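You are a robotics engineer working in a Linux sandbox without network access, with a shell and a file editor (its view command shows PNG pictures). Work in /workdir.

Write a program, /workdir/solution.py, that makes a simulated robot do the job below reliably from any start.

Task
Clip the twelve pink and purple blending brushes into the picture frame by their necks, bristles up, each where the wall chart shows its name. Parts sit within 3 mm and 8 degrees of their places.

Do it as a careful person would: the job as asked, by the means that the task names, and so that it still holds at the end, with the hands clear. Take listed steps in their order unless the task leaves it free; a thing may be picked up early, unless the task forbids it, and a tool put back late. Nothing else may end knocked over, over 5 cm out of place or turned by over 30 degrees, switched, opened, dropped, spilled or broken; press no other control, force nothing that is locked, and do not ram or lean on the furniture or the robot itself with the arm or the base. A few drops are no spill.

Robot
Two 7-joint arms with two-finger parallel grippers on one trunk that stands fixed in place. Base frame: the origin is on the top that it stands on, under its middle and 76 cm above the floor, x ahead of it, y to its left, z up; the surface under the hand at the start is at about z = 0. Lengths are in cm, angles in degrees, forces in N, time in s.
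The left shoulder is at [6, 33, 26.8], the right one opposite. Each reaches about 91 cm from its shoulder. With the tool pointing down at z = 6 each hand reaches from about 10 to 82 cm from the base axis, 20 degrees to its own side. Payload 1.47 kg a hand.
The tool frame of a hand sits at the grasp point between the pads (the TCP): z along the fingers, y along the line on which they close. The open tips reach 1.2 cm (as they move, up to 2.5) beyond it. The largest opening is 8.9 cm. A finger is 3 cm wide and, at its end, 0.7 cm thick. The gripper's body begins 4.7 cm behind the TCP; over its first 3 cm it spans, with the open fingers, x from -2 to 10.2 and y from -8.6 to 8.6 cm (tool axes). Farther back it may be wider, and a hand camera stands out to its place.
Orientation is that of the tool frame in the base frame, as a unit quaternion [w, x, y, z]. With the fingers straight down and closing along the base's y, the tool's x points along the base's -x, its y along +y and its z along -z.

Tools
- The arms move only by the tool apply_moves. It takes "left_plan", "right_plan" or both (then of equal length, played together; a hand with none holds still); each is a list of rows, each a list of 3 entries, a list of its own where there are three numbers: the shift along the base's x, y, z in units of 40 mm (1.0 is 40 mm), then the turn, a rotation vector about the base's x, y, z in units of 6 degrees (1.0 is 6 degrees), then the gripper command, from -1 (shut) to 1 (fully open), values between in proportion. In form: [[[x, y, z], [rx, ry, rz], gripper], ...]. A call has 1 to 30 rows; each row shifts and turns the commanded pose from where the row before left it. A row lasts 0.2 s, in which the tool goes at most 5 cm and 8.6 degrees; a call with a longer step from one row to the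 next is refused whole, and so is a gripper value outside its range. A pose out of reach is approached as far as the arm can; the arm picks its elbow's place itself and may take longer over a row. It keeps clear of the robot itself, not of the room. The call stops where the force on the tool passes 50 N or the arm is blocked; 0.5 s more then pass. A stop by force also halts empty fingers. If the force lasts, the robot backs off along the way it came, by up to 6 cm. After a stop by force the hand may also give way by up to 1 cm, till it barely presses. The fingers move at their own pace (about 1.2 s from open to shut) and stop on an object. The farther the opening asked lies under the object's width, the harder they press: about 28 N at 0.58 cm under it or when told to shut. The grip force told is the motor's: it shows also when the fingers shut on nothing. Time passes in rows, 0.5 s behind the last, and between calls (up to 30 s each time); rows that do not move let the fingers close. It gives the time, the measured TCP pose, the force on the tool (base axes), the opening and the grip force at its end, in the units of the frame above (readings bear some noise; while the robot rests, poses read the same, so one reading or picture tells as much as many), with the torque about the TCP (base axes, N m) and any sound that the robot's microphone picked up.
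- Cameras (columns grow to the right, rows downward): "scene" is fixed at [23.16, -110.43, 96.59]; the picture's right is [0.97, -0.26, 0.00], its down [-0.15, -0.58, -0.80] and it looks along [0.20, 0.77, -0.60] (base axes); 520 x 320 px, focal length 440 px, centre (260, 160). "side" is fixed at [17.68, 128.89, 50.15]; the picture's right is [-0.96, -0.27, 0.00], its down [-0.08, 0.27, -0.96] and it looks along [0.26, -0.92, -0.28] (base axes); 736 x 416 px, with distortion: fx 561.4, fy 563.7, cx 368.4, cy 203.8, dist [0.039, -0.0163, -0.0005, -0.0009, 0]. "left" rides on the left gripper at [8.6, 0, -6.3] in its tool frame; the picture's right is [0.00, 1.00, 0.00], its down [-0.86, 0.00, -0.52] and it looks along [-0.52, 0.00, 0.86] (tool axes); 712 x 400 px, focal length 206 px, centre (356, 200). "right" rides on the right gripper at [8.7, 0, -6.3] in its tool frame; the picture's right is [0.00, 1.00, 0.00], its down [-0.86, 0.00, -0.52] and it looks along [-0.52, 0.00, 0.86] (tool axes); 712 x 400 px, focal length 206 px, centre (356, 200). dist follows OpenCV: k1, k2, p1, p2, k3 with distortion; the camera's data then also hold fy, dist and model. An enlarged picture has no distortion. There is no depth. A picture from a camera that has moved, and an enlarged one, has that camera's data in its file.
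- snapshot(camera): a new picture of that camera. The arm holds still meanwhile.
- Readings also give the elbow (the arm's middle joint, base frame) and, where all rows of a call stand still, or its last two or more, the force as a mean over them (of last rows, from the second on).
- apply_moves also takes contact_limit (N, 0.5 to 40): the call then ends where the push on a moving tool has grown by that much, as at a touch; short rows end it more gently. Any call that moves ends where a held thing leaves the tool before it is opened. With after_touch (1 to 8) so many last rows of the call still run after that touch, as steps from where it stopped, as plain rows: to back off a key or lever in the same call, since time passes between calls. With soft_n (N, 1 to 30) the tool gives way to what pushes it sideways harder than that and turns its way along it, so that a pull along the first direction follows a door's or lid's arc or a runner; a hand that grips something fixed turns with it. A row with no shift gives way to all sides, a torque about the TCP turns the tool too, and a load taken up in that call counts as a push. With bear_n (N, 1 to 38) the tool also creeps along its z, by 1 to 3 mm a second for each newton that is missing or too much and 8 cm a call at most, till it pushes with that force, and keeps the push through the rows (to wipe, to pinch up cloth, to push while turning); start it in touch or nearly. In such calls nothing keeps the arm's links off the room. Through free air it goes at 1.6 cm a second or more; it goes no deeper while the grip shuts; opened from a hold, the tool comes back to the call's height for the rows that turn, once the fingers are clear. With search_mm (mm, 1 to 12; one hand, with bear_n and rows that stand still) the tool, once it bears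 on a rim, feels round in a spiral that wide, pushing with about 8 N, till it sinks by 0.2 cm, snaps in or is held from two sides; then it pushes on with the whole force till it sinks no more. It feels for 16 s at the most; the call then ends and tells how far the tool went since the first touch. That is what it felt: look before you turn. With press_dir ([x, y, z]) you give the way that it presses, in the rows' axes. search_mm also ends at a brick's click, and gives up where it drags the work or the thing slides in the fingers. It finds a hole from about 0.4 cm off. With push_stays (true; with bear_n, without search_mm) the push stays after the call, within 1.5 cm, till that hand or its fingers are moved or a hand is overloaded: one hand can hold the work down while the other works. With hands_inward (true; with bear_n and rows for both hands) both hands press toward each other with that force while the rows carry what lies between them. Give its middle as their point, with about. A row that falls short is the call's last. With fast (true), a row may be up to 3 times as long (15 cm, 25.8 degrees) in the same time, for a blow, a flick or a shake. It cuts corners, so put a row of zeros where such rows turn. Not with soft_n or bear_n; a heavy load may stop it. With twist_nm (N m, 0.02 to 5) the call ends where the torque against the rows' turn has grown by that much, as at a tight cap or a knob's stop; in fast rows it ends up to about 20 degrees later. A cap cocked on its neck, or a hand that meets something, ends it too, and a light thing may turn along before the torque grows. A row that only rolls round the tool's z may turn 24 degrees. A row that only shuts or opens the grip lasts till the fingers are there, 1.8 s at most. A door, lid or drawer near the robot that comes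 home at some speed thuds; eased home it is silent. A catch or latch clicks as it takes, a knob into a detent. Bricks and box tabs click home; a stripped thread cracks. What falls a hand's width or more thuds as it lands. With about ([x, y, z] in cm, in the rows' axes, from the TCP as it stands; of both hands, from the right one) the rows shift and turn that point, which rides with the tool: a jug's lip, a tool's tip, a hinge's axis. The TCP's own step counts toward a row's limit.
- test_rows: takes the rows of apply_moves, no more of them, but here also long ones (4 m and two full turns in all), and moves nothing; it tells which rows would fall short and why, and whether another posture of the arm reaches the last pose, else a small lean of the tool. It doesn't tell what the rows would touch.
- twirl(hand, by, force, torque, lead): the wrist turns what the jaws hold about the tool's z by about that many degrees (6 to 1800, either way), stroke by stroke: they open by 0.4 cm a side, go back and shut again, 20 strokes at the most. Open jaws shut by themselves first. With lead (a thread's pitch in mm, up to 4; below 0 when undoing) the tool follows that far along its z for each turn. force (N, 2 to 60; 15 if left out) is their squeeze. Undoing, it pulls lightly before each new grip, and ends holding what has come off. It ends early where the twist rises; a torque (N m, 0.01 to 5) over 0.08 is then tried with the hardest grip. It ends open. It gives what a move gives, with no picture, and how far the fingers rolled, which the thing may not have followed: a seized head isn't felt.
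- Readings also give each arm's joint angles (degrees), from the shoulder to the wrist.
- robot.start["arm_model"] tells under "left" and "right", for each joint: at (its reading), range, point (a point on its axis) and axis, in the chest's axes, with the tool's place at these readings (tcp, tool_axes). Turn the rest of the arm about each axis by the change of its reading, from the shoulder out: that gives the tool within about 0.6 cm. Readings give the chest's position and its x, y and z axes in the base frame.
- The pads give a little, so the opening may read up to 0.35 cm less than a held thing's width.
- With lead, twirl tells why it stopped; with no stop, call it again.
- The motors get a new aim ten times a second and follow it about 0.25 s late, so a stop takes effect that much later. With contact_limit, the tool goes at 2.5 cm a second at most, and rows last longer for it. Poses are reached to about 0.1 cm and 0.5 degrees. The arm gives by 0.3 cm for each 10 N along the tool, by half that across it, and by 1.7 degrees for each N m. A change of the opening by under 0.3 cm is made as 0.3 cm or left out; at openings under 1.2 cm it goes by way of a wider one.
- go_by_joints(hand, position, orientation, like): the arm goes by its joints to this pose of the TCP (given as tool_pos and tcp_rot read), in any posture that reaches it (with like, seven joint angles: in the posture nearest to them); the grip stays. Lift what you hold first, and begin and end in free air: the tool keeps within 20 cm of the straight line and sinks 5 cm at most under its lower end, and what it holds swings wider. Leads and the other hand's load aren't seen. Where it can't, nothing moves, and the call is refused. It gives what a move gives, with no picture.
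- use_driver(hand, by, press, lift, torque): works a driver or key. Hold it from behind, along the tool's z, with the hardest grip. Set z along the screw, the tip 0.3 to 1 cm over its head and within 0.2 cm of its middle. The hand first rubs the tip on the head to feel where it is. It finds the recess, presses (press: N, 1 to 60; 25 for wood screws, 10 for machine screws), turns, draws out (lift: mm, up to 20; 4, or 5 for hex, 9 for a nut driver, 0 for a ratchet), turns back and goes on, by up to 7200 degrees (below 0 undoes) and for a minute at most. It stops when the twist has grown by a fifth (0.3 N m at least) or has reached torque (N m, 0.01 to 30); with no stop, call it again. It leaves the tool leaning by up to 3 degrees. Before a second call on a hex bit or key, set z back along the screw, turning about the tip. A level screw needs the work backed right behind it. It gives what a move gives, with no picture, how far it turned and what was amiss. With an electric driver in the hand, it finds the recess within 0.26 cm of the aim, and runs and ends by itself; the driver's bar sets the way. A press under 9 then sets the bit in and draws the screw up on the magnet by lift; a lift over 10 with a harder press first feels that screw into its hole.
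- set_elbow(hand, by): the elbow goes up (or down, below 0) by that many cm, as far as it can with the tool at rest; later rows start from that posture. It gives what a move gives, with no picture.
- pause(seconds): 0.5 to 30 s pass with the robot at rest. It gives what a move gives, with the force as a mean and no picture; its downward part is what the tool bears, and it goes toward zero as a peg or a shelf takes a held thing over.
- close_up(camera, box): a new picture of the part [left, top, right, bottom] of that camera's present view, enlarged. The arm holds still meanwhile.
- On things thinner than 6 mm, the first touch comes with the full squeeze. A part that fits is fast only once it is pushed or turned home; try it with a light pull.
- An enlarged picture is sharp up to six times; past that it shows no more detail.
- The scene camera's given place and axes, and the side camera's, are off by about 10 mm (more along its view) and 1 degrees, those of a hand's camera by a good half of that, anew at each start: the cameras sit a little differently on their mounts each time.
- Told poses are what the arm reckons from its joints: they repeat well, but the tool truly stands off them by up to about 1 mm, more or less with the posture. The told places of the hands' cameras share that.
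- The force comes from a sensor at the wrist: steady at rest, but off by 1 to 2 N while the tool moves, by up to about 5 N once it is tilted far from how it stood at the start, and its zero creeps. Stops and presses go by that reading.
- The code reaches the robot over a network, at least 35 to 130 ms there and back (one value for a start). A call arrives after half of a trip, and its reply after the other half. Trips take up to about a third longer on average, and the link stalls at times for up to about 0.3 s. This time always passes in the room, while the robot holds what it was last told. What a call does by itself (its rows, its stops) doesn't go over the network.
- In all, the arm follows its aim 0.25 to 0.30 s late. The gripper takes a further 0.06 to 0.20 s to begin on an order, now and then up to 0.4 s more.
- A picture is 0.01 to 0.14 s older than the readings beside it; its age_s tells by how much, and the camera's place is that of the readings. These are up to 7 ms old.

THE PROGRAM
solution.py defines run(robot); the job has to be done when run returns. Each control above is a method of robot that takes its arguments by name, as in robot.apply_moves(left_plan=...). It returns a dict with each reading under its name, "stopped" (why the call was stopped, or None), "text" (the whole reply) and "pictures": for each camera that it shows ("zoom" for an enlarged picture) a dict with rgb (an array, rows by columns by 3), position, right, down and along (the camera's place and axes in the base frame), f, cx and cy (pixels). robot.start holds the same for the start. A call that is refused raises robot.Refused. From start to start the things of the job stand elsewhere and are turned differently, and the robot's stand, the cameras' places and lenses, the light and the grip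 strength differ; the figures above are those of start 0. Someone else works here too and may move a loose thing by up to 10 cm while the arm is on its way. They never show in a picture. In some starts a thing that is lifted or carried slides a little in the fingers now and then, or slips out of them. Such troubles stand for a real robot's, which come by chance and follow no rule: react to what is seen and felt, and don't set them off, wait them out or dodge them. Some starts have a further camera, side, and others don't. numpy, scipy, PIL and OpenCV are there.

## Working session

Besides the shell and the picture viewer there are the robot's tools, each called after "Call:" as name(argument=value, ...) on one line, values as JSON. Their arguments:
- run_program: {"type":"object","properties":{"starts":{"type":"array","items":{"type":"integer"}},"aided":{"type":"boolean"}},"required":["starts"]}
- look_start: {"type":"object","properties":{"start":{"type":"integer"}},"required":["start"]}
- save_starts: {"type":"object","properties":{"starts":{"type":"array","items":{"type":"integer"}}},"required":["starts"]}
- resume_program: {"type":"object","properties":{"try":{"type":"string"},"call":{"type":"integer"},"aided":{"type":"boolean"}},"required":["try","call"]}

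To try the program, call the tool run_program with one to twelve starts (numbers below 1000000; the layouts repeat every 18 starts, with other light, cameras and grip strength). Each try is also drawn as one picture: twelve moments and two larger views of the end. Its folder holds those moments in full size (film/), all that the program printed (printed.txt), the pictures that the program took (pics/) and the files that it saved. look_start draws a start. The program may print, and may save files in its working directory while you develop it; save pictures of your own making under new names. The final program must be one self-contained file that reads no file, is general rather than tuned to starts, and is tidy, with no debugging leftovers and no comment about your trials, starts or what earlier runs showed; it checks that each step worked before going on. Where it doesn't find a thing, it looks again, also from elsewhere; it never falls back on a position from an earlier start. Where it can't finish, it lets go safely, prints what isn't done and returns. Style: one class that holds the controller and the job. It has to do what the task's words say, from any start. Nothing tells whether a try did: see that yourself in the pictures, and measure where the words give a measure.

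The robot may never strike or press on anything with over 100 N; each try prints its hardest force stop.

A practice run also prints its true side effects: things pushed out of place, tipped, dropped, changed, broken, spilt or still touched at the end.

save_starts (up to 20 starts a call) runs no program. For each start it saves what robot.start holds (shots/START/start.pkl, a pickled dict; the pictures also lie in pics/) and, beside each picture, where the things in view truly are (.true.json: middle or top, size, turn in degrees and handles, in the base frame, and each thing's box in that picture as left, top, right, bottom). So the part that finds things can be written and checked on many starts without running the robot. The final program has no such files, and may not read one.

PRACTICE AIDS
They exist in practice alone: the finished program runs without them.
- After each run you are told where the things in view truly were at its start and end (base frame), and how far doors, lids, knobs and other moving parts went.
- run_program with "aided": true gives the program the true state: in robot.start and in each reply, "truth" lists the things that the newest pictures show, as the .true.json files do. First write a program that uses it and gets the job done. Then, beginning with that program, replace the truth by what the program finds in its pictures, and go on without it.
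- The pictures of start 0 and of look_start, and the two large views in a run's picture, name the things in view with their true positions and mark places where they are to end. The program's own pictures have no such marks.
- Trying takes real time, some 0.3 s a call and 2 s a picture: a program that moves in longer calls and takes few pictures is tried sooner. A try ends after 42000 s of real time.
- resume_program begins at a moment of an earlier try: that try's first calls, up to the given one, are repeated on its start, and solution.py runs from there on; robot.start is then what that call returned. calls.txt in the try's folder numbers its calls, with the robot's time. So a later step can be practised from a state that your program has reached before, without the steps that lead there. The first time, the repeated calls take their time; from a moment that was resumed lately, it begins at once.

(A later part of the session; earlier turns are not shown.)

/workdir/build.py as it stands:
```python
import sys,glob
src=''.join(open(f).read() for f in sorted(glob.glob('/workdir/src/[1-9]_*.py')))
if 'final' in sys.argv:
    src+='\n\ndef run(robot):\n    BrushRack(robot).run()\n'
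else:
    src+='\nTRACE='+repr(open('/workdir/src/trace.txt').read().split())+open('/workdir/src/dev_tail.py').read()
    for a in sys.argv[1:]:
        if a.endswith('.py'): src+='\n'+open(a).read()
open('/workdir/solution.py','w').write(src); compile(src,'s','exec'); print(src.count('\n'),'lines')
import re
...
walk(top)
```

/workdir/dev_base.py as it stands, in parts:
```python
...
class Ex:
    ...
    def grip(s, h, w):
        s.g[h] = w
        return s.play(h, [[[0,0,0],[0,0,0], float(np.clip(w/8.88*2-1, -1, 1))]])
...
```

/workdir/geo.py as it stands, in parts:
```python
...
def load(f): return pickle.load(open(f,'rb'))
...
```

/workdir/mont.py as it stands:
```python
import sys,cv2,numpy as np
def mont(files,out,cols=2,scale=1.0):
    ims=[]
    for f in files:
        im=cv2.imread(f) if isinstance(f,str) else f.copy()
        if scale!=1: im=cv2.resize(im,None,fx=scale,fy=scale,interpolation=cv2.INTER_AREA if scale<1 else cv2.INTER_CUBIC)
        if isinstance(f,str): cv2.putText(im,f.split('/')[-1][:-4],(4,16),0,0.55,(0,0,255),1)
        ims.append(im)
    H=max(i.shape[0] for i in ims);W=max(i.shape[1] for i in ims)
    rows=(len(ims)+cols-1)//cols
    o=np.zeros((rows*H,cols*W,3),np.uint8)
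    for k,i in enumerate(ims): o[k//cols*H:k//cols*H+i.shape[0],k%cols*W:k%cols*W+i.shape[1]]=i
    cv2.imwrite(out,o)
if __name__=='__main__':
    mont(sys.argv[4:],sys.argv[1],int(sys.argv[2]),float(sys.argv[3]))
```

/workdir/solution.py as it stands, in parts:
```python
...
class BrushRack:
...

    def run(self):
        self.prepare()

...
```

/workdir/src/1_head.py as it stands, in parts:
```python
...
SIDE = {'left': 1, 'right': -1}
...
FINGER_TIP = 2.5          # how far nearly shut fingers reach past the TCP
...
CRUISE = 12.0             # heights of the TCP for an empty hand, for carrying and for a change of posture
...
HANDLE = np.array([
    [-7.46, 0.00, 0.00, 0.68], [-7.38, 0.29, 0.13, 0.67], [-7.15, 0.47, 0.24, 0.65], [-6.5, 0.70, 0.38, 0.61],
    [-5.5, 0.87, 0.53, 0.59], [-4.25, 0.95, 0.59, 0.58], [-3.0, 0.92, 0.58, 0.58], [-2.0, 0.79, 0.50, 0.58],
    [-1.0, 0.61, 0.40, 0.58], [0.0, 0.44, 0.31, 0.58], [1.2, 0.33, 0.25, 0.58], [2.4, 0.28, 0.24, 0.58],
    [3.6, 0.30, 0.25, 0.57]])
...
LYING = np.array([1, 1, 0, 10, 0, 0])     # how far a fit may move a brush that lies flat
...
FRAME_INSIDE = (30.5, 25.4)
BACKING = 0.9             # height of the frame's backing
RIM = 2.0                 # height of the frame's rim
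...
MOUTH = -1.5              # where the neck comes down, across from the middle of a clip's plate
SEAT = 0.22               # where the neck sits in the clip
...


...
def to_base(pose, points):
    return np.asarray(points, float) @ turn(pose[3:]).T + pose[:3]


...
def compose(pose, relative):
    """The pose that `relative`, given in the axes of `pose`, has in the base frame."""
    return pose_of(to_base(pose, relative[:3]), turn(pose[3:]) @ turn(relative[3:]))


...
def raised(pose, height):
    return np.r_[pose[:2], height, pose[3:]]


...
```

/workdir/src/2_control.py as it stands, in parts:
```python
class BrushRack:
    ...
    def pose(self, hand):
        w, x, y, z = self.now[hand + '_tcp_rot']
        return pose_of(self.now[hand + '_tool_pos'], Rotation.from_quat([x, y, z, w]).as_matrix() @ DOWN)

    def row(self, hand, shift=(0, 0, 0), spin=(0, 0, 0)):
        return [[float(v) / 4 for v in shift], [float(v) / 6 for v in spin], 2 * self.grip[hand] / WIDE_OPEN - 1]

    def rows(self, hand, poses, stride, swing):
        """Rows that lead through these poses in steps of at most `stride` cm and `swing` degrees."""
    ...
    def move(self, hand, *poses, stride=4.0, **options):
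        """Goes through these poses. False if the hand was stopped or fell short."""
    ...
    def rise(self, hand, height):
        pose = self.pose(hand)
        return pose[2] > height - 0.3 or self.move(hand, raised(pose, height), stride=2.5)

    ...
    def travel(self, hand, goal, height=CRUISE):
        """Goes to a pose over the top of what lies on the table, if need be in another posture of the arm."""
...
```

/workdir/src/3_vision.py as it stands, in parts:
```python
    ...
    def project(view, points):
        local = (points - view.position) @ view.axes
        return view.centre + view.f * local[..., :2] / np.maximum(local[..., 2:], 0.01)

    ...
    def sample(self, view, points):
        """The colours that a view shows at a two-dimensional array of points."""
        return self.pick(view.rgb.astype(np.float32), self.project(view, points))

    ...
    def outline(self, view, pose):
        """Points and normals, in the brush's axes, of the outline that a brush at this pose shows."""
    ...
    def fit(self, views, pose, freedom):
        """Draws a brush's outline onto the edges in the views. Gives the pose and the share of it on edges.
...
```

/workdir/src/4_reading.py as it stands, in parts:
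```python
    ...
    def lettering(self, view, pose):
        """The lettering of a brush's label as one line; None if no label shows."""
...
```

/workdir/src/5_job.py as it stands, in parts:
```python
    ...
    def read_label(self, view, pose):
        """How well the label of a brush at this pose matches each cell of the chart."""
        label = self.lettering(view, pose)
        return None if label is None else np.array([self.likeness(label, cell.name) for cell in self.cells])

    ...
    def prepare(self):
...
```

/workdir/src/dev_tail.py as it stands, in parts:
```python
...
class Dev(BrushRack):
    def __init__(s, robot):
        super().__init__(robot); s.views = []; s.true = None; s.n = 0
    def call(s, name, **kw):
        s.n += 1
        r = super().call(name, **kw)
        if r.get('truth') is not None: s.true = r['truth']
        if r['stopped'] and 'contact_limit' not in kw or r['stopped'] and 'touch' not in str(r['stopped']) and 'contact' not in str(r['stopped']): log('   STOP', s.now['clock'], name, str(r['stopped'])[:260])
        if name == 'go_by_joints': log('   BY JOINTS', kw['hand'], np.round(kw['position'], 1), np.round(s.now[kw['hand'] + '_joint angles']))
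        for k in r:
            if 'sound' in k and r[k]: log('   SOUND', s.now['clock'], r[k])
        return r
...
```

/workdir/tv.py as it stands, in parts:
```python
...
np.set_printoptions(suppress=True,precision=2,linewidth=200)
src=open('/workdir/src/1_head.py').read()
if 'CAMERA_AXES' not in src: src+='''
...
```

Call:
run_program(starts=[20,23,37,47], aided=true)

```text
start 20: the program crashed; ended at 0 s after 0 calls; force stops 0; side effects: none; picture: runs/014_start20/film.png
truly, at the start (base frame, cm): blending brush middle [37.4, 35.5, 1.2], turned -1.0 degrees; blending brush middle [37.7, 31.9, 1.2], turned 8.0 degrees; blending brush middle [36.8, 27.4, 1.2], turned -9.0 degrees; blending brush middle [32.5, -17.9, 1.2], turned 9.0 degrees; blending brush middle [33.7, -21.0, 1.2], turned -5.0 degrees; blending brush middle [32.8, -24.4, 1.2], turned -1.0 degrees; blending brush middle [21.1, 36.4, 1.2], turned -42.0 degrees; blending brush middle [18.6, -24.8, 1.2], turned -82.0 degrees; blending brush middle [32.6, -27.3, 1.2], turned 1.0 degrees; blending brush middle [32.9, -30.3, 1.2], turned 5.0 degrees; blending brush middle [39.8, -38.0, 1.2], turned 7.0 degrees; blending brush middle [32.2, -32.9, 1.2], turned 4.0 degrees; sixth lower clip tongue middle [40.4, -5.7, 1.6], turned to -0.0 degrees (shut 0.0, open 28.0); fifth lower clip tongue middle [40.7, -2.1, 1.6], turned to -0.0 degrees (shut 0.0, open 28.0); sixth upper clip tongue middle [55.7, -6.3, 1.6], turned to -0.0 degrees (shut 0.0, open 28.0); first lower clip tongue middle [40.4, 13.4, 1.6], turned to -0.0 degrees (shut 0.0, open 28.0)
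truly, at the end (base frame, cm): blending brush middle [37.4, 35.5, 1.2], turned -1.0 degrees; blending brush middle [37.7, 31.9, 1.2], turned 8.0 degrees; blending brush middle [36.8, 27.4, 1.2], turned -9.0 degrees; blending brush middle [32.5, -17.9, 1.2], turned 9.0 degrees; blending brush middle [33.7, -21.0, 1.2], turned -5.0 degrees; blending brush middle [32.8, -24.4, 1.2], turned -1.0 degrees; blending brush middle [21.1, 36.4, 1.2], turned -42.0 degrees; blending brush middle [18.6, -24.8, 1.2], turned -82.0 degrees; blending brush middle [32.6, -27.3, 1.2], turned 1.0 degrees; blending brush middle [32.9, -30.3, 1.2], turned 5.0 degrees; blending brush middle [39.8, -38.0, 1.2], turned 7.0 degrees; blending brush middle [32.2, -32.9, 1.2], turned 4.0 degrees; sixth lower clip tongue middle [40.4, -5.7, 1.6], turned to -0.0 degrees (shut 0.0, open 28.0); fifth lower clip tongue middle [40.7, -2.1, 1.6], turned to -0.0 degrees (shut 0.0, open 28.0); sixth upper clip tongue middle [55.7, -6.3, 1.6], turned to -0.0 degrees (shut 0.0, open 28.0); first lower clip tongue middle [40.4, 13.4, 1.6], turned to -0.0 degrees (shut 0.0, open 28.0)
truly, parts that move: sixth lower clip tongue turns from 0 (shut) to 28 (open) degrees: -0 at the start, -0 to -0 on the way, -0 at the end; fifth lower clip tongue turns from 0 (shut) to 28 (open) degrees: -0 at the start, -0 to -0 on the way, -0 at the end; sixth upper clip tongue turns from 0 (shut) to 28 (open) degrees: -0 at the start, -0 to -0 on the way, -0 at the end; first lower clip tongue turns from 0 (shut) to 28 (open) degrees: -0 at the start, -0 to -0 on the way, -0 at the end
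Traceback (most recent call last):
  File "solution.py", line 903, in run
    d.run()
    ~~~~~^^
  File "solution.py", line 844, in run
    self.prepare()
    ~~~~~~~~~~~~^^
  File "solution.py", line 835, in prepare
    self.read_chart()
    ~~~~~~~~~~~~~~~^^
  File "solution.py", line 893, in g
    try: r = getattr(super(Dev, s), name)(*a, **k)
             ~~~~~~~~~~~~~~~~~~~~~~~~~~~~^^^^^^^^^
  File "solution.py", line 744, in read_chart
    self.make_room(hand, np.array([x, y]))
    ~~~~~~~~~~~~~~^^^^^^^^^^^^^^^^^^^^^^^^
  File "solution.py", line 257, in make_room
    self.release_frame(hand)
    ^^^^^^^^^^^^^^^^^^
AttributeError: 'Dev' object has no attribute 'release_frame'
Traceback (most recent call last):
  File "solution.py", line 910, in run
    print('real', round(time.time() - t), 'clock', d.now['clock'], 'views', len(d.views), 'calls', d.n)
                                                                                                   ^^^
AttributeError: 'Dev' object has no attribute 'n'

start 23: the program crashed; ended at 0 s after 0 calls; force stops 0; side effects: none; picture: runs/014_start23/film.png
truly, at the start (base frame, cm): blending brush middle [37.4, 25.5, 1.2], turned -1.0 degrees; blending brush middle [37.8, 21.9, 1.2], turned 8.0 degrees; blending brush middle [36.6, 17.6, 1.2], turned -11.0 degrees; blending brush middle [32.5, -27.9, 1.2], turned 9.0 degrees; blending brush middle [33.7, -31.0, 1.2], turned -5.0 degrees; blending brush middle [32.8, -34.4, 1.2], turned -1.0 degrees; blending brush middle [20.3, 24.0, 1.2], turned -107.0 degrees; blending brush middle [18.6, -38.2, 1.2], turned -63.0 degrees; blending brush middle [32.9, -37.3, 1.2], turned 0.0 degrees; blending brush middle [32.9, -40.3, 1.2], turned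 5.0 degrees; blending brush middle [40.3, -47.4, 1.2], turned 5.0 degrees; blending brush middle [32.2, -42.9, 1.2], turned 4.0 degrees; first lower clip tongue middle [40.4, 3.4, 1.6], turned to -0.0 degrees (shut 0.0, open 28.0); second lower clip tongue middle [40.5, -0.5, 1.6], turned to -0.0 degrees (shut 0.0, open 28.0); first upper clip tongue middle [55.7, 4.4, 1.6], turned to -0.0 degrees (shut 0.0, open 28.0); loose clip tongue middle [45.7, -35.5, 0.7], turned to -0.0 degrees (shut 0.0, open 28.0)
truly, at the end (base frame, cm): blending brush middle [37.4, 25.5, 1.2], turned -1.0 degrees; blending brush middle [37.8, 21.9, 1.2], turned 8.0 degrees; blending brush middle [36.6, 17.6, 1.2], turned -11.0 degrees; blending brush middle [32.5, -27.9, 1.2], turned 9.0 degrees; blending brush middle [33.7, -31.0, 1.2], turned -5.0 degrees; blending brush middle [32.8, -34.4, 1.2], turned -1.0 degrees; blending brush middle [20.3, 24.0, 1.2], turned -107.0 degrees; blending brush middle [18.6, -38.2, 1.2], turned -63.0 degrees; blending brush middle [32.9, -37.3, 1.2], turned 0.0 degrees; blending brush middle [32.9, -40.3, 1.2], turned 5.0 degrees; blending brush middle [40.3, -47.4, 1.2], turned 5.0 degrees; blending brush middle [32.2, -42.9, 1.2], turned 4.0 degrees; first lower clip tongue middle [40.4, 3.4, 1.6], turned to -0.0 degrees (shut 0.0, open 28.0); second lower clip tongue middle [40.5, -0.5, 1.6], turned to -0.0 degrees (shut 0.0, open 28.0); first upper clip tongue middle [55.7, 4.4, 1.6], turned to -0.0 degrees (shut 0.0, open 28.0); loose clip tongue middle [45.7, -35.5, 0.7], turned to -0.0 degrees (shut 0.0, open 28.0)
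truly, parts that move: first lower clip tongue turns from 0 (shut) to 28 (open) degrees: -0 at the start, -0 to -0 on the way, -0 at the end; second lower clip tongue turns from 0 (shut) to 28 (open) degrees: -0 at the start, -0 to -0 on the way, -0 at the end; first upper clip tongue turns from 0 (shut) to 28 (open) degrees: -0 at the start, -0 to -0 on the way, -0 at the end; loose clip tongue turns from 0 (shut) to 28 (open) degrees: -0 at the start, -0 to -0 on the way, -0 at the end
Traceback (most recent call last):
  File "solution.py", line 903, in run
    d.run()
    ~~~~~^^
  File "solution.py", line 844, in run
    self.prepare()
    ~~~~~~~~~~~~^^
  File "solution.py", line 835, in prepare
    self.read_chart()
    ~~~~~~~~~~~~~~~^^
  File "solution.py", line 893, in g
    try: r = getattr(super(Dev, s), name)(*a, **k)
             ~~~~~~~~~~~~~~~~~~~~~~~~~~~~^^^^^^^^^
  File "solution.py", line 744, in read_chart
    self.make_room(hand, np.array([x, y]))
    ~~~~~~~~~~~~~~^^^^^^^^^^^^^^^^^^^^^^^^
  File "solution.py", line 257, in make_room
    self.release_frame(hand)
    ^^^^^^^^^^^^^^^^^^
AttributeError: 'Dev' object has no attribute 'release_frame'
Traceback (most recent call last):
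  File "solution.py", line 910, in run
    print('real', round(time.time() - t), 'clock', d.now['clock'], 'views', len(d.views), 'calls', d.n)
                                                                                                   ^^^
AttributeError: 'Dev' object has no attribute 'n'

start 37: the program crashed; ended at 0 s after 0 calls; force stops 0; side effects: none; picture: runs/014_start37/film.png
truly, at the start (base frame, cm): blending brush middle [37.4, 45.5, 1.2], turned -1.0 degrees; blending brush middle [37.8, 41.9, 1.2], turned 8.0 degrees; blending brush middle [37.5, 37.7, 1.2], turned -10.0 degrees; blending brush middle [32.5, -7.9, 1.2], turned 9.0 degrees; blending brush middle [33.7, -11.0, 1.2], turned -5.0 degrees; blending brush middle [32.8, -14.4, 1.2], turned -1.0 degrees; blending brush middle [21.8, 43.6, 1.2], turned -107.0 degrees; blending brush middle [20.3, -15.3, 1.2], turned -86.0 degrees; blending brush middle [32.6, -17.3, 1.2], turned 1.0 degrees; blending brush middle [32.9, -20.3, 1.2], turned 5.0 degrees; blending brush middle [31.5, -28.0, 1.2], turned 8.0 degrees; blending brush middle [32.2, -22.9, 1.2], turned 4.0 degrees; sixth lower clip tongue middle [40.4, 4.3, 1.6], turned to -0.0 degrees (shut 0.0, open 28.0); fifth lower clip tongue middle [40.7, 7.9, 1.6], turned to -0.0 degrees (shut 0.0, open 28.0); blending brush middle [37.1, 49.2, 1.2], turned -1.0 degrees; sixth upper clip tongue middle [55.7, 3.7, 1.6], turned to -0.0 degrees (shut 0.0, open 28.0)
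truly, at the end (base frame, cm): blending brush middle [37.4, 45.5, 1.2], turned -1.0 degrees; blending brush middle [37.8, 41.9, 1.2], turned 8.0 degrees; blending brush middle [37.5, 37.7, 1.2], turned -10.0 degrees; blending brush middle [32.5, -7.9, 1.2], turned 9.0 degrees; blending brush middle [33.7, -11.0, 1.2], turned -5.0 degrees; blending brush middle [32.8, -14.4, 1.2], turned -1.0 degrees; blending brush middle [21.8, 43.6, 1.2], turned -107.0 degrees; blending brush middle [20.3, -15.3, 1.2], turned -86.0 degrees; blending brush middle [32.6, -17.3, 1.2], turned 1.0 degrees; blending brush middle [32.9, -20.3, 1.2], turned 5.0 degrees; blending brush middle [31.5, -28.0, 1.2], turned 8.0 degrees; blending brush middle [32.2, -22.9, 1.2], turned 4.0 degrees; sixth lower clip tongue middle [40.4, 4.3, 1.6], turned to -0.0 degrees (shut 0.0, open 28.0); fifth lower clip tongue middle [40.7, 7.9, 1.6], turned to -0.0 degrees (shut 0.0, open 28.0); blending brush middle [37.1, 49.2, 1.2], turned -1.0 degrees; sixth upper clip tongue middle [55.7, 3.7, 1.6], turned to -0.0 degrees (shut 0.0, open 28.0)
truly, parts that move: sixth lower clip tongue turns from 0 (shut) to 28 (open) degrees: -0 at the start, -0 to -0 on the way, -0 at the end; fifth lower clip tongue turns from 0 (shut) to 28 (open) degrees: -0 at the start, -0 to -0 on the way, -0 at the end; sixth upper clip tongue turns from 0 (shut) to 28 (open) degrees: -0 at the start, -0 to -0 on the way, -0 at the end
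Traceback (most recent call last):
  File "solution.py", line 903, in run
    d.run()
    ~~~~~^^
  File "solution.py", line 844, in run
    self.prepare()
    ~~~~~~~~~~~~^^
  File "solution.py", line 835, in prepare
    self.read_chart()
    ~~~~~~~~~~~~~~~^^
  File "solution.py", line 893, in g
    try: r = getattr(super(Dev, s), name)(*a, **k)
             ~~~~~~~~~~~~~~~~~~~~~~~~~~~~^^^^^^^^^
  File "solution.py", line 744, in read_chart
    self.make_room(hand, np.array([x, y]))
    ~~~~~~~~~~~~~~^^^^^^^^^^^^^^^^^^^^^^^^
  File "solution.py", line 257, in make_room
    self.release_frame(hand)
    ^^^^^^^^^^^^^^^^^^
AttributeError: 'Dev' object has no attribute 'release_frame'
Traceback (most recent call last):
  File "solution.py", line 910, in run
    print('real', round(time.time() - t), 'clock', d.now['clock'], 'views', len(d.views), 'calls', d.n)
                                                                                                   ^^^
AttributeError: 'Dev' object has no attribute 'n'

start 47: the program crashed; ended at 0 s after 0 calls; force stops 0; side effects: none; picture: runs/014_start47/film.png
truly, at the start (base frame, cm): blending brush middle [32.4, 30.5, 1.2], turned -1.0 degrees; blending brush middle [32.8, 26.9, 1.2], turned 8.0 degrees; blending brush middle [31.6, 22.6, 1.2], turned -11.0 degrees; blending brush middle [27.5, -22.9, 1.2], turned 9.0 degrees; blending brush middle [28.7, -26.0, 1.2], turned -5.0 degrees; blending brush middle [27.8, -29.4, 1.2], turned -1.0 degrees; blending brush middle [17.8, 30.8, 1.2], turned -89.0 degrees; blending brush middle [15.1, -35.4, 1.2], turned -94.0 degrees; blending brush middle [27.6, -32.3, 1.2], turned 1.0 degrees; blending brush middle [27.9, -35.3, 1.2], turned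 5.0 degrees; blending brush middle [29.3, -42.7, 1.2], turned 20.0 degrees; blending brush middle [27.2, -37.9, 1.2], turned 4.0 degrees; sixth lower clip tongue middle [35.4, -10.7, 1.6], turned to -0.0 degrees (shut 0.0, open 28.0); fifth lower clip tongue middle [35.7, -7.1, 1.6], turned to -0.0 degrees (shut 0.0, open 28.0); fourth lower clip tongue middle [35.6, -3.4, 1.6], turned to -0.0 degrees (shut 0.0, open 28.0); third lower clip tongue middle [35.5, 0.5, 1.6], turned to -0.0 degrees (shut 0.0, open 28.0)
truly, at the end (base frame, cm): blending brush middle [32.4, 30.5, 1.2], turned -1.0 degrees; blending brush middle [32.8, 26.9, 1.2], turned 8.0 degrees; blending brush middle [31.6, 22.6, 1.2], turned -11.0 degrees; blending brush middle [27.5, -22.9, 1.2], turned 9.0 degrees; blending brush middle [28.7, -26.0, 1.2], turned -5.0 degrees; blending brush middle [27.8, -29.4, 1.2], turned -1.0 degrees; blending brush middle [17.8, 30.8, 1.2], turned -89.0 degrees; blending brush middle [15.1, -35.4, 1.2], turned -94.0 degrees; blending brush middle [27.6, -32.3, 1.2], turned 1.0 degrees; blending brush middle [27.9, -35.3, 1.2], turned 5.0 degrees; blending brush middle [29.3, -42.7, 1.2], turned 20.0 degrees; blending brush middle [27.2, -37.9, 1.2], turned 4.0 degrees; sixth lower clip tongue middle [35.4, -10.7, 1.6], turned to -0.0 degrees (shut 0.0, open 28.0); fifth lower clip tongue middle [35.7, -7.1, 1.6], turned to -0.0 degrees (shut 0.0, open 28.0); fourth lower clip tongue middle [35.6, -3.4, 1.6], turned to -0.0 degrees (shut 0.0, open 28.0); third lower clip tongue middle [35.5, 0.5, 1.6], turned to -0.0 degrees (shut 0.0, open 28.0)
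truly, parts that move: sixth lower clip tongue turns from 0 (shut) to 28 (open) degrees: -0 at the start, -0 to -0 on the way, -0 at the end; fifth lower clip tongue turns from 0 (shut) to 28 (open) degrees: -0 at the start, -0 to -0 on the way, -0 at the end; fourth lower clip tongue turns from 0 (shut) to 28 (open) degrees: -0 at the start, -0 to -0 on the way, -0 at the end; third lower clip tongue turns from 0 (shut) to 28 (open) degrees: -0 at the start, -0 to -0 on the way, -0 at the end
Traceback (most recent call last):
  File "solution.py", line 903, in run
    d.run()
    ~~~~~^^
  File "solution.py", line 844, in run
    self.prepare()
    ~~~~~~~~~~~~^^
  File "solution.py", line 835, in prepare
    self.read_chart()
    ~~~~~~~~~~~~~~~^^
  File "solution.py", line 893, in g
    try: r = getattr(super(Dev, s), name)(*a, **k)
             ~~~~~~~~~~~~~~~~~~~~~~~~~~~~^^^^^^^^^
  File "solution.py", line 744, in read_chart
    self.make_room(hand, np.array([x, y]))
    ~~~~~~~~~~~~~~^^^^^^^^^^^^^^^^^^^^^^^^
  File "solution.py", line 257, in make_room
    self.release_frame(hand)
    ^^^^^^^^^^^^^^^^^^
AttributeError: 'Dev' object has no attribute 'release_frame'
Traceback (most recent call last):
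  File "solution.py", line 910, in run
    print('real', round(time.time() - t), 'clock', d.now['clock'], 'views', len(d.views), 'calls', d.n)
                                                                                                   ^^^
AttributeError: 'Dev' object has no attribute 'n'
```

```bash
cd /workdir && python - <<'E'
p='/workdir/src/5_job.py'; s=open(p).read()
s=s[:s.index("    def run(self):")]
open(p,'w').write(s)
p='/workdir/src/dev_tail.py'; s=open(p).read()
s=s.replace("s.views = []; s.true = None","s.views = []; s.true = None; s.n = 0").replace("s.n = getattr(s, 'n', 0) + 1","s.n += 1")
open(p,'w').write(s)
E
cat > src/6_handling.py <<'E'
    # ---------------------------------------------------------------- holding the frame

    def hold_frame(self, hand, x):
        """Presses the rim down on this hand's side, at x along the frame, so that clipping won't shove it."""
        if self.holder == (hand, x) and self.now[hand + '_force'][2] > 0.6 * HOLD_DOWN:
            return True
        self.release_frame(hand)
        side = SIDE[hand]
        spot = np.array([x, side * (FRAME_INSIDE[1] / 2 + 2.2), RIM - BACKING + FINGER_TIP, -90 * side, -12, 0])
        spot = compose(self.frame, spot)
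        self.grip[hand] = 0.0
        if not self.travel(hand, raised(spot, spot[2] + 1.2)):
            return False
        self.holder = (hand, x)
        self.move(hand, raised(spot, spot[2] - 1.2), stride=0.2, contact_limit=3)
        if abs(self.pose(hand)[2] - spot[2]) > 0.9:
            return False
        self.call('apply_moves', **{hand + '_plan': [self.row(hand)] * 4}, bear_n=HOLD_DOWN, push_stays=True,
                  press_dir=[0, 0, -1])
        return self.now[hand + '_force'][2] > 0.6 * HOLD_DOWN

    def release_frame(self, hand):
        if self.holder and self.holder[0] == hand:
            self.holder = None
            self.rise(hand, CRUISE)

    def run(self):
        self.prepare()
E
python - <<'E'
p='/workdir/src/1_head.py'; s=open(p).read()
s=s.replace("SEAT = 0.22               # where the neck sits in the clip\n","SEAT = 0.22               # where the neck sits in the clip\nHOLD_DOWN = 18            # newtons with which the frame is held\n")
open(p,'w').write(s)
E
cat >> build.py <<'E'
import re
defined=set(re.findall(r'def (\w+)\(',src))|set(re.findall(r'\b(?:self|s)\.(\w+)(?:, self\.\w+)* = ',src))|set(re.findall(r', self\.(\w+) = ',src))
print('missing:',set(re.findall(r'self\.(\w+)',src))-defined)
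import symtable,builtins
top=symtable.symtable(src,'s','exec'); names={x.get_name() for x in top.get_symbols() if x.is_assigned() or x.is_imported()}|set(dir(builtins))
def walk(t):
    for x in t.get_symbols():
        if x.is_global() and x.is_referenced() and x.get_name() not in names: print('undefined',x.get_name(),t.get_name())
    for c in t.get_children(): walk(c)
walk(top)
E
python build.py
```

```text
938 lines
missing: set()
undefined __class__ g
```

Call:
run_program(starts=[20], aided=true)

```text
start 20: the program ran to its end; ended at 89 s after 81 calls; force stops 0; side effects: none; picture: runs/015_start20/film.png
truly, at the start (base frame, cm): blending brush middle [37.4, 35.5, 1.2], turned -1.0 degrees; blending brush middle [37.7, 31.9, 1.2], turned 8.0 degrees; blending brush middle [36.8, 27.4, 1.2], turned -9.0 degrees; blending brush middle [32.5, -17.9, 1.2], turned 9.0 degrees; blending brush middle [33.7, -21.0, 1.2], turned -5.0 degrees; blending brush middle [32.8, -24.4, 1.2], turned -1.0 degrees; blending brush middle [21.1, 36.4, 1.2], turned -42.0 degrees; blending brush middle [18.6, -24.8, 1.2], turned -82.0 degrees; blending brush middle [32.6, -27.3, 1.2], turned 1.0 degrees; blending brush middle [32.9, -30.3, 1.2], turned 5.0 degrees; blending brush middle [39.8, -38.0, 1.2], turned 7.0 degrees; blending brush middle [32.2, -32.9, 1.2], turned 4.0 degrees; sixth lower clip tongue middle [40.4, -5.7, 1.6], turned to -0.0 degrees (shut 0.0, open 28.0); fifth lower clip tongue middle [40.7, -2.1, 1.6], turned to -0.0 degrees (shut 0.0, open 28.0); sixth upper clip tongue middle [55.7, -6.3, 1.6], turned to -0.0 degrees (shut 0.0, open 28.0); first lower clip tongue middle [40.4, 13.4, 1.6], turned to -0.0 degrees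 (shut 0.0, open 28.0)
truly, at the end (base frame, cm): blending brush middle [37.4, 35.5, 1.2], turned -1.0 degrees; blending brush middle [37.7, 31.9, 1.2], turned 8.0 degrees; blending brush middle [36.8, 27.4, 1.2], turned -9.0 degrees; blending brush middle [32.5, -17.9, 1.2], turned 9.0 degrees; blending brush middle [33.7, -21.0, 1.2], turned -5.0 degrees; blending brush middle [32.8, -24.4, 1.2], turned -1.0 degrees; blending brush middle [21.1, 36.4, 1.2], turned -42.0 degrees; blending brush middle [18.6, -24.8, 1.2], turned -82.0 degrees; blending brush middle [32.6, -27.3, 1.2], turned 1.0 degrees; blending brush middle [32.9, -30.3, 1.2], turned 5.0 degrees; blending brush middle [39.8, -38.0, 1.2], turned 7.0 degrees; blending brush middle [32.2, -32.9, 1.2], turned 4.0 degrees; blending brush middle [37.1, 39.3, 1.2], turned -1.0 degrees; label strip middle [25.2, -44.1, 0.1], its own corners [[25.3, -40.6, 0.2], [24.2, -47.5, 0.3], [25.1, -47.6, 0.3], [26.2, -40.7, 0.2]], 100% lying open; label strip middle [19.2, -43.7, 0.0], its own corners [[19.5, -40.0, 0.1], [18.0, -47.2, 0.1], [18.9, -47.4, 0.1], [20.4, -40.2, 0.1]], 100% lying open; label strip middle [22.4, -45.2, 0.1], its own corners [[21.5, -41.8, 0.2], [22.4, -48.7, 0.2], [23.3, -48.6, 0.2], [22.4, -41.7, 0.2]], 100% lying open
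truly, parts that move: sixth lower clip tongue turns from 0 (shut) to 28 (open) degrees: -0 at the start, -0 to -0 on the way, -0 at the end; fifth lower clip tongue turns from 0 (shut) to 28 (open) degrees: -0 at the start, -0 to -0 on the way, -0 at the end; sixth upper clip tongue turns from 0 (shut) to 28 (open) degrees: -0 at the start, -0 to -0 on the way, -0 at the end; first lower clip tongue turns from 0 (shut) to 28 (open) degrees: -0 at the start, -0 to -0 on the way, -0 at the end; fourth lower clip tongue turns from 0 (shut) to 28 (open) degrees: -0 at the start, -0 to -0 on the way, -0 at the end; loose clip tongue turns from 0 (shut) to 28 (open) degrees: -0 at the start, -0 to -0 on the way, -0 at the end; loose clip tongue turns from 0 (shut) to 28 (open) degrees: -0 at the start, -0 to -0 on the way, -0 at the end; loose clip tongue turns from 0 (shut) to 28 (open) degrees: -0 at the start, -0 to -0 on the way, -0 at the end
real 107 clock 87.9 views 34 calls 58
```

```bash
cd /workdir && cut -c1-260 runs/015_start20/log.txt
cat > dv.py <<'E'
import pickle,sys,time,glob,os,numpy as np,cv2
sys.path.insert(0,'/workdir')
from mont import mont
np.set_printoptions(suppress=True,precision=2,linewidth=200)
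exec(compile(''.join(open(f).read() for f in sorted(glob.glob('/workdir/src/[1-9]_*.py'))),'src','exec'))
class D(BrushRack):
    def __init__(s,run):
        super().__init__(SimpleNamespace(start={}))
        P=pickle.load(open(f'/workdir/runs/{run}/dev.pkl','rb')); s.run_name=run
        s.mount,s.frame,s.clips,s.free=P['mount'],P['frame'],P['clips'],P['free']
        s.cells=[SimpleNamespace(**c) for c in P['cells']]; s.brushes=[SimpleNamespace(**c) for c in P['brushes']]; s.V=P['views']
    def v(s,k):
        v=SimpleNamespace(**s.V[k]); v.rgb=cv2.imdecode(v.rgb,1); return v
    def tagged(s,t): return [s.v(k) for k,v in enumerate(s.V) if t in v['tag']]
    def truth(s,v): return np.array([(*t['centre'],t['yaw'],t['tilt']) for t in v.truth or [] if t['name']=='blending brush']).reshape(-1,5)
    def draw(s,v,poses=(),txt=''):
        im=np.ascontiguousarray(v.rgb[...,::-1])
        for p in poses:
            for a in s.project(v,to_base(p,s.outline(v,p)[0])): cv2.circle(im,tuple((a*16).astype(int)),10,(0,255,0),-1,shift=4)
        cv2.putText(im,f'{v.k} {v.tag[:24]} {txt}',(4,18),0,0.6,(0,0,255),2); return im
if __name__=='__main__':
    s=D(sys.argv[1]); ims=[]
    for a in sys.argv[4:]:
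        if a[0].isdigit():
            r=[int(x) for x in a.split('-')]; ims+=[s.draw(s.v(k)) for k in range(r[0],min(r[-1]+1,len(s.V)))]
        else: ims+=[s.draw(v) for v in s.tagged(a)]
    mont(ims,'/workdir/tmp/m.png',int(sys.argv[2]),float(sys.argv[3]))
E
python dv.py 015_start20 4 0.62 0-33
```

```text
9s v1 read_chart() -> None
35s v7 solve_mount([v2,v3,v4,v5,v6,v7]) -> [ 0.08 -0.3   0.57  0.15  0.32  0.26]
54s v13 solve_mount([v8,v9,v10,v11,v12,v13]) -> [-0.02  0.14 -0.32  0.28  0.11 -0.16]
62s v14 frame_in(A) -> [45.1  4.   0.9  0.   0.   0. ]
70s v15 slots_in(v15, [8.62,12.62], [-11.70,11.70]) -> [[0.85,[10.85  6.  ]],[0.83,[10.95 -3.4 ]],[0.81,[10.85 10.63]],[0.80,[11.03 -6.85]],[0.79,[ 10.9  -10.52]],[0.78,[10.95  1.48]],[0.59,[10.1  8.7]]]
72s v16 slots_in(v16, [-6.62,-2.62], [-11.70,11.70]) -> [[0.84,[-4.45  9.55]],[0.83,[-4.15 -6.35]],[0.81,[-4.3   5.48]],[0.81,[-4.22 -2.67]],[0.79,[ -4.37 -10.02]],[0.78,[-4.35  1.48]],[0.61,[-4.7  7.8]]]
 75s v18 read_label(v18, [37.15 39.19 -0.   -1.01 -0.   -0.  ]) -> [0.44 0.39 0.43 0.34 0.33 0.32 0.36 0.46 0.36 0.34 0.41 0.45]
 75s v19 read_label(v19, [37.94 31.84 -0.    8.97 -0.   -0.  ]) -> [0.2  0.34 0.3  0.19 0.29 0.26 0.27 0.31 0.28 0.29 0.25 0.24]
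 75s v20 read_label(v20, [37.51 35.42  0.   -0.73  0.    0.  ]) -> [0.61 0.37 0.45 0.37 0.38 0.31 0.39 0.35 0.34 0.31 0.33 0.37]
 75s v21 read_label(v21, [37.05 27.3  -0.   -9.52 -0.   -0.  ]) -> [0.47 0.39 0.58 0.46 0.36 0.36 0.41 0.35 0.33 0.32 0.41 0.4 ]
75s v21 look_around([36. 30.], 28) -> v17
 80s v23 read_label(v23, [ 21.1   36.31   0.   -41.83   0.    -0.  ]) -> [0.4  0.46 0.38 0.34 0.3  0.33 0.59 0.34 0.32 0.34 0.3  0.36]
80s v23 look_around([20. 30.], 28) -> v22
 83s v25 read_label(v25, [ 39.9  -37.96  -0.     7.49  -0.     0.  ]) -> [0.21 0.16 0.18 0.29 0.26 0.25 0.26 0.23 0.24 0.18 0.3  0.2 ]
 83s v26 read_label(v26, [ 32.96 -30.34  -0.     4.8    0.     0.  ]) -> [0.14 0.22 0.24 0.04 0.22 0.24 0.23 0.22 0.25 0.33 0.23 0.13]
 83s v27 read_label(v27, [ 32.83 -24.43  -0.    -1.06  -0.     0.  ]) -> [0.29 0.41 0.35 0.35 0.34 0.68 0.41 0.39 0.4  0.32 0.35 0.38]
 83s v28 read_label(v28, [ 33.81 -21.04   0.    -4.88   0.     0.  ]) -> [0.27 0.28 0.33 0.3  0.67 0.35 0.36 0.36 0.32 0.36 0.29 0.31]
 83s v29 read_label(v29, [ 32.32 -32.89  -0.     4.68  -0.    -0.  ]) -> [0.47 0.32 0.38 0.45 0.44 0.44 0.37 0.58 0.39 0.38 0.38 0.82]
 83s v30 read_label(v30, [ 32.59 -17.93   0.     9.35   0.     0.  ]) -> [0.38 0.3  0.47 0.81 0.38 0.31 0.3  0.38 0.31 0.32 0.45 0.42]
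 83s v31 read_label(v31, [ 32.82 -27.33  -0.     0.78  -0.     0.  ]) -> [0.38 0.41 0.4  0.33 0.47 0.39 0.46 0.41 0.82 0.55 0.4  0.4 ]
83s v31 look_around([ 36. -30.], 28) -> v24
 88s v33 read_label(v33, [ 18.71 -24.87  -0.   -81.78  -0.    -0.  ]) -> [0.32 0.37 0.37 0.35 0.33 0.36 0.4  0.64 0.41 0.41 0.39 0.47]
88s v33 look_around([ 20. -30.], 28) -> v32
mount {'left': array([-0.02,  0.14, -0.32,  0.28,  0.11, -0.16]), 'right': array([ 0.08, -0.3 ,  0.57,  0.15,  0.32,  0.26])} frame [45.1  4.   0.9  0.   0.   0. ]
clips [55.95 14.63 55.95 10.   56.05  5.48 56.05  0.6  56.13 -2.85 56.   -6.52 40.65 13.55 40.8   9.48 40.75  5.48 40.88  1.33 40.95 -2.35 40.73 -6.02]
loose [ 18.8  -24.88  -0.   -81.45  -0.     0.  ] 0.65 (7, array([0.47, 0.64]))
loose [ 39.93 -37.91   0.     7.37   0.    -0.  ] 0.79 (10, array([0.29, 0.3 ]))
loose [ 33.03 -30.3    0.     5.05   0.     0.  ] 0.73 (9, array([0.25, 0.33]))
loose [ 32.93 -24.35  -0.    -0.97  -0.     0.  ] 0.66 (5, array([0.41, 0.68]))
loose [ 33.84 -20.95   0.    -5.21   0.     0.  ] 0.65 (4, array([0.36, 0.67]))
loose [ 32.36 -32.85  -0.     4.41  -0.    -0.  ] 0.6 (11, array([0.58, 0.82]))
loose [ 32.59 -17.86   0.     9.47  -0.     0.  ] 0.58 (3, array([0.47, 0.81]))
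loose [ 32.84 -27.25  -0.     0.63  -0.     0.  ] 0.54 (8, array([0.55, 0.82]))
loose [ 21.21  36.31  -0.   -42.32  -0.    -0.  ] 0.64 (6, array([0.46, 0.59]))
loose [37.15 39.18 -0.   -1.08 -0.   -0.  ] 0.59 (7, array([0.45, 0.46]))
loose [37.92 31.91 -0.    9.77 -0.   -0.  ] 0.56 (1, array([0.31, 0.34]))
loose [37.52 35.48 -0.   -0.98  0.    0.  ] 0.55 (0, array([0.45, 0.61]))
loose [37.07 27.39 -0.   -9.92  0.   -0.  ] 0.55 (2, array([0.47, 0.58]))
```

View /workdir/tmp/m.png

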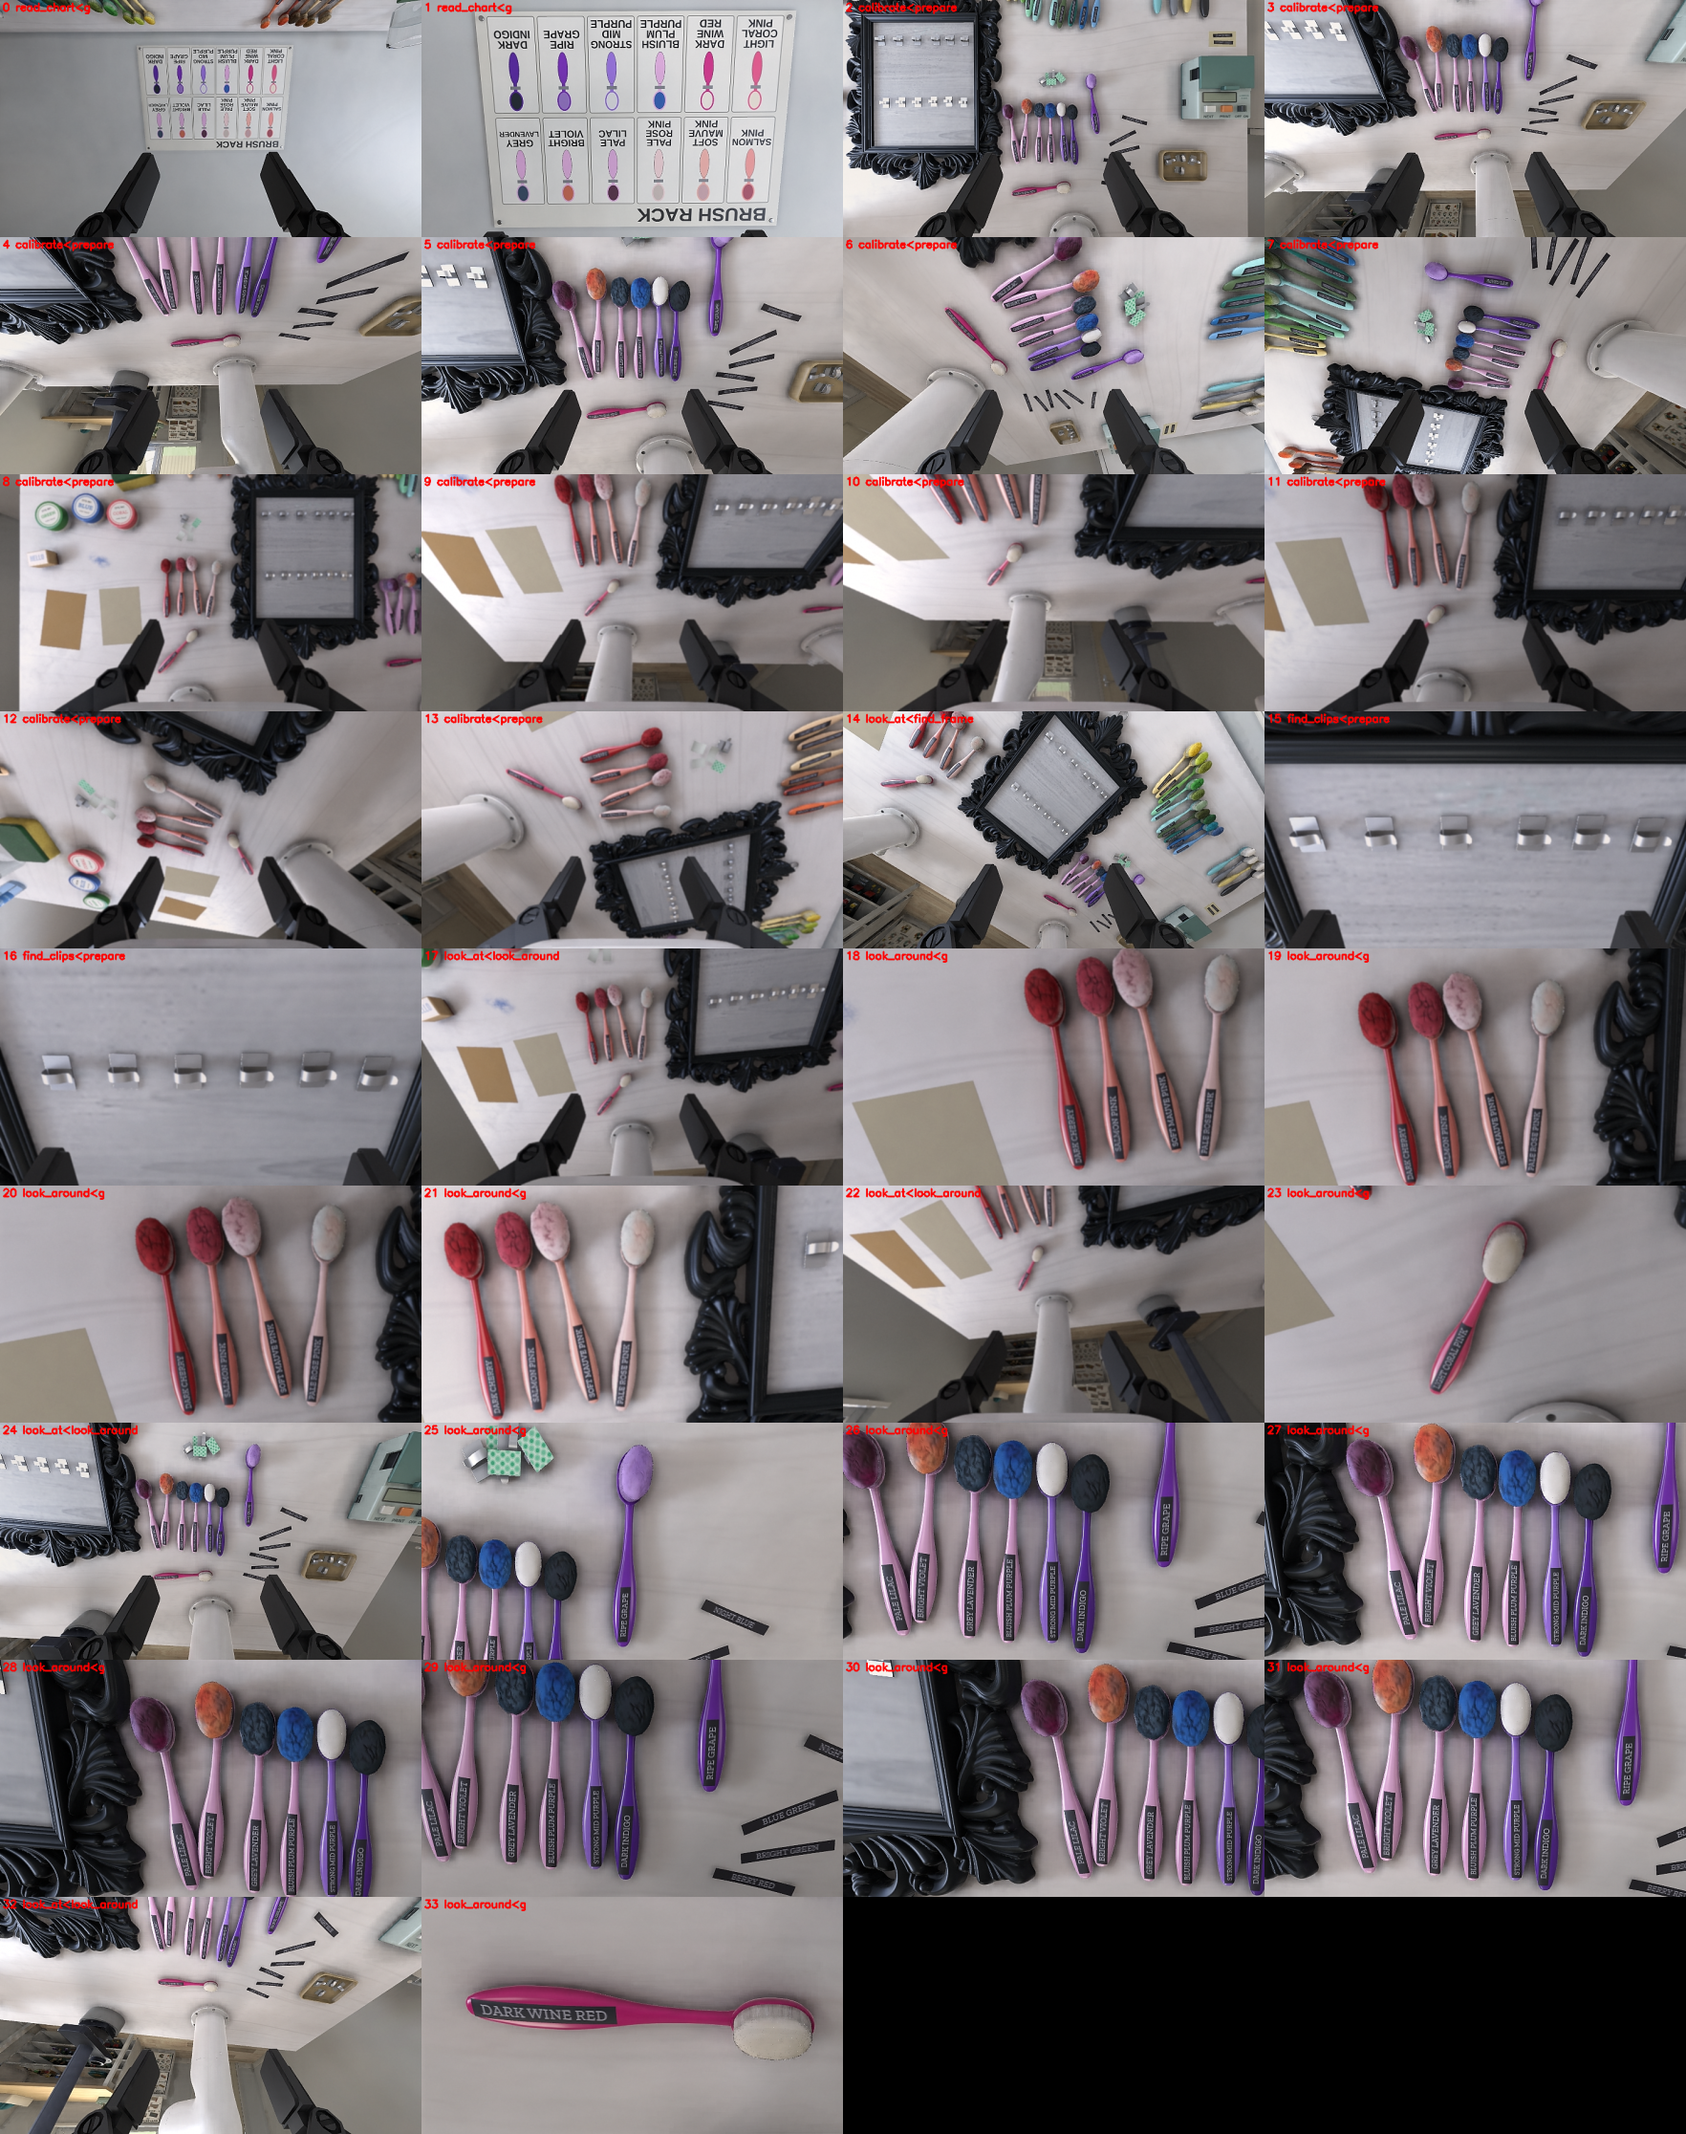

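```bash
cd /workdir && cat > t3.py <<'E'
from dv import *
s=D(sys.argv[1]); rows=[]
for v in s.tagged('look_around<'):
    b=min(s.brushes,key=lambda b:np.linalg.norm(s.project(v,to_base(b.pose,[0,0,1]))-(356,200)))
    pose,q=s.fit([v],b.pose,LYING)
    along, across = np.meshgrid(np.arange(-7.2, 0.2, 0.02), np.arange(0.66, -0.67, -0.02))
    width, thickness, middle = (np.interp(along, HANDLE[:, 0], HANDLE[:, k]) for k in (1, 2, 3))
    height = middle + thickness * np.sqrt(np.maximum(1 - (across / width) ** 2, 0))
    image = s.sample(v, to_base(pose, np.dstack([along, across, height])))[...,::-1]
    L=s.lettering(v,pose); r=s.read_label(v,pose); k=r.argmax()
    row=np.zeros((68,1300,3),np.uint8); row[:67,:370]=image
    for y,t in((0,L),(34,s.cells[k].name)):
        t=cv2.resize(t,None,fx=2,fy=2)[:,:800]; row[y:y+32,380:380+t.shape[1]]=255*np.clip(t,0,1)[...,None]
    cv2.putText(row,f'{k} {r[k]:.2f}',(1190,40),0,0.7,(0,255,0),2); rows.append(row)
cv2.imwrite('tmp/m.png',np.vstack(rows))
E
python t3.py 015_start20
```

```text
(no output)
```

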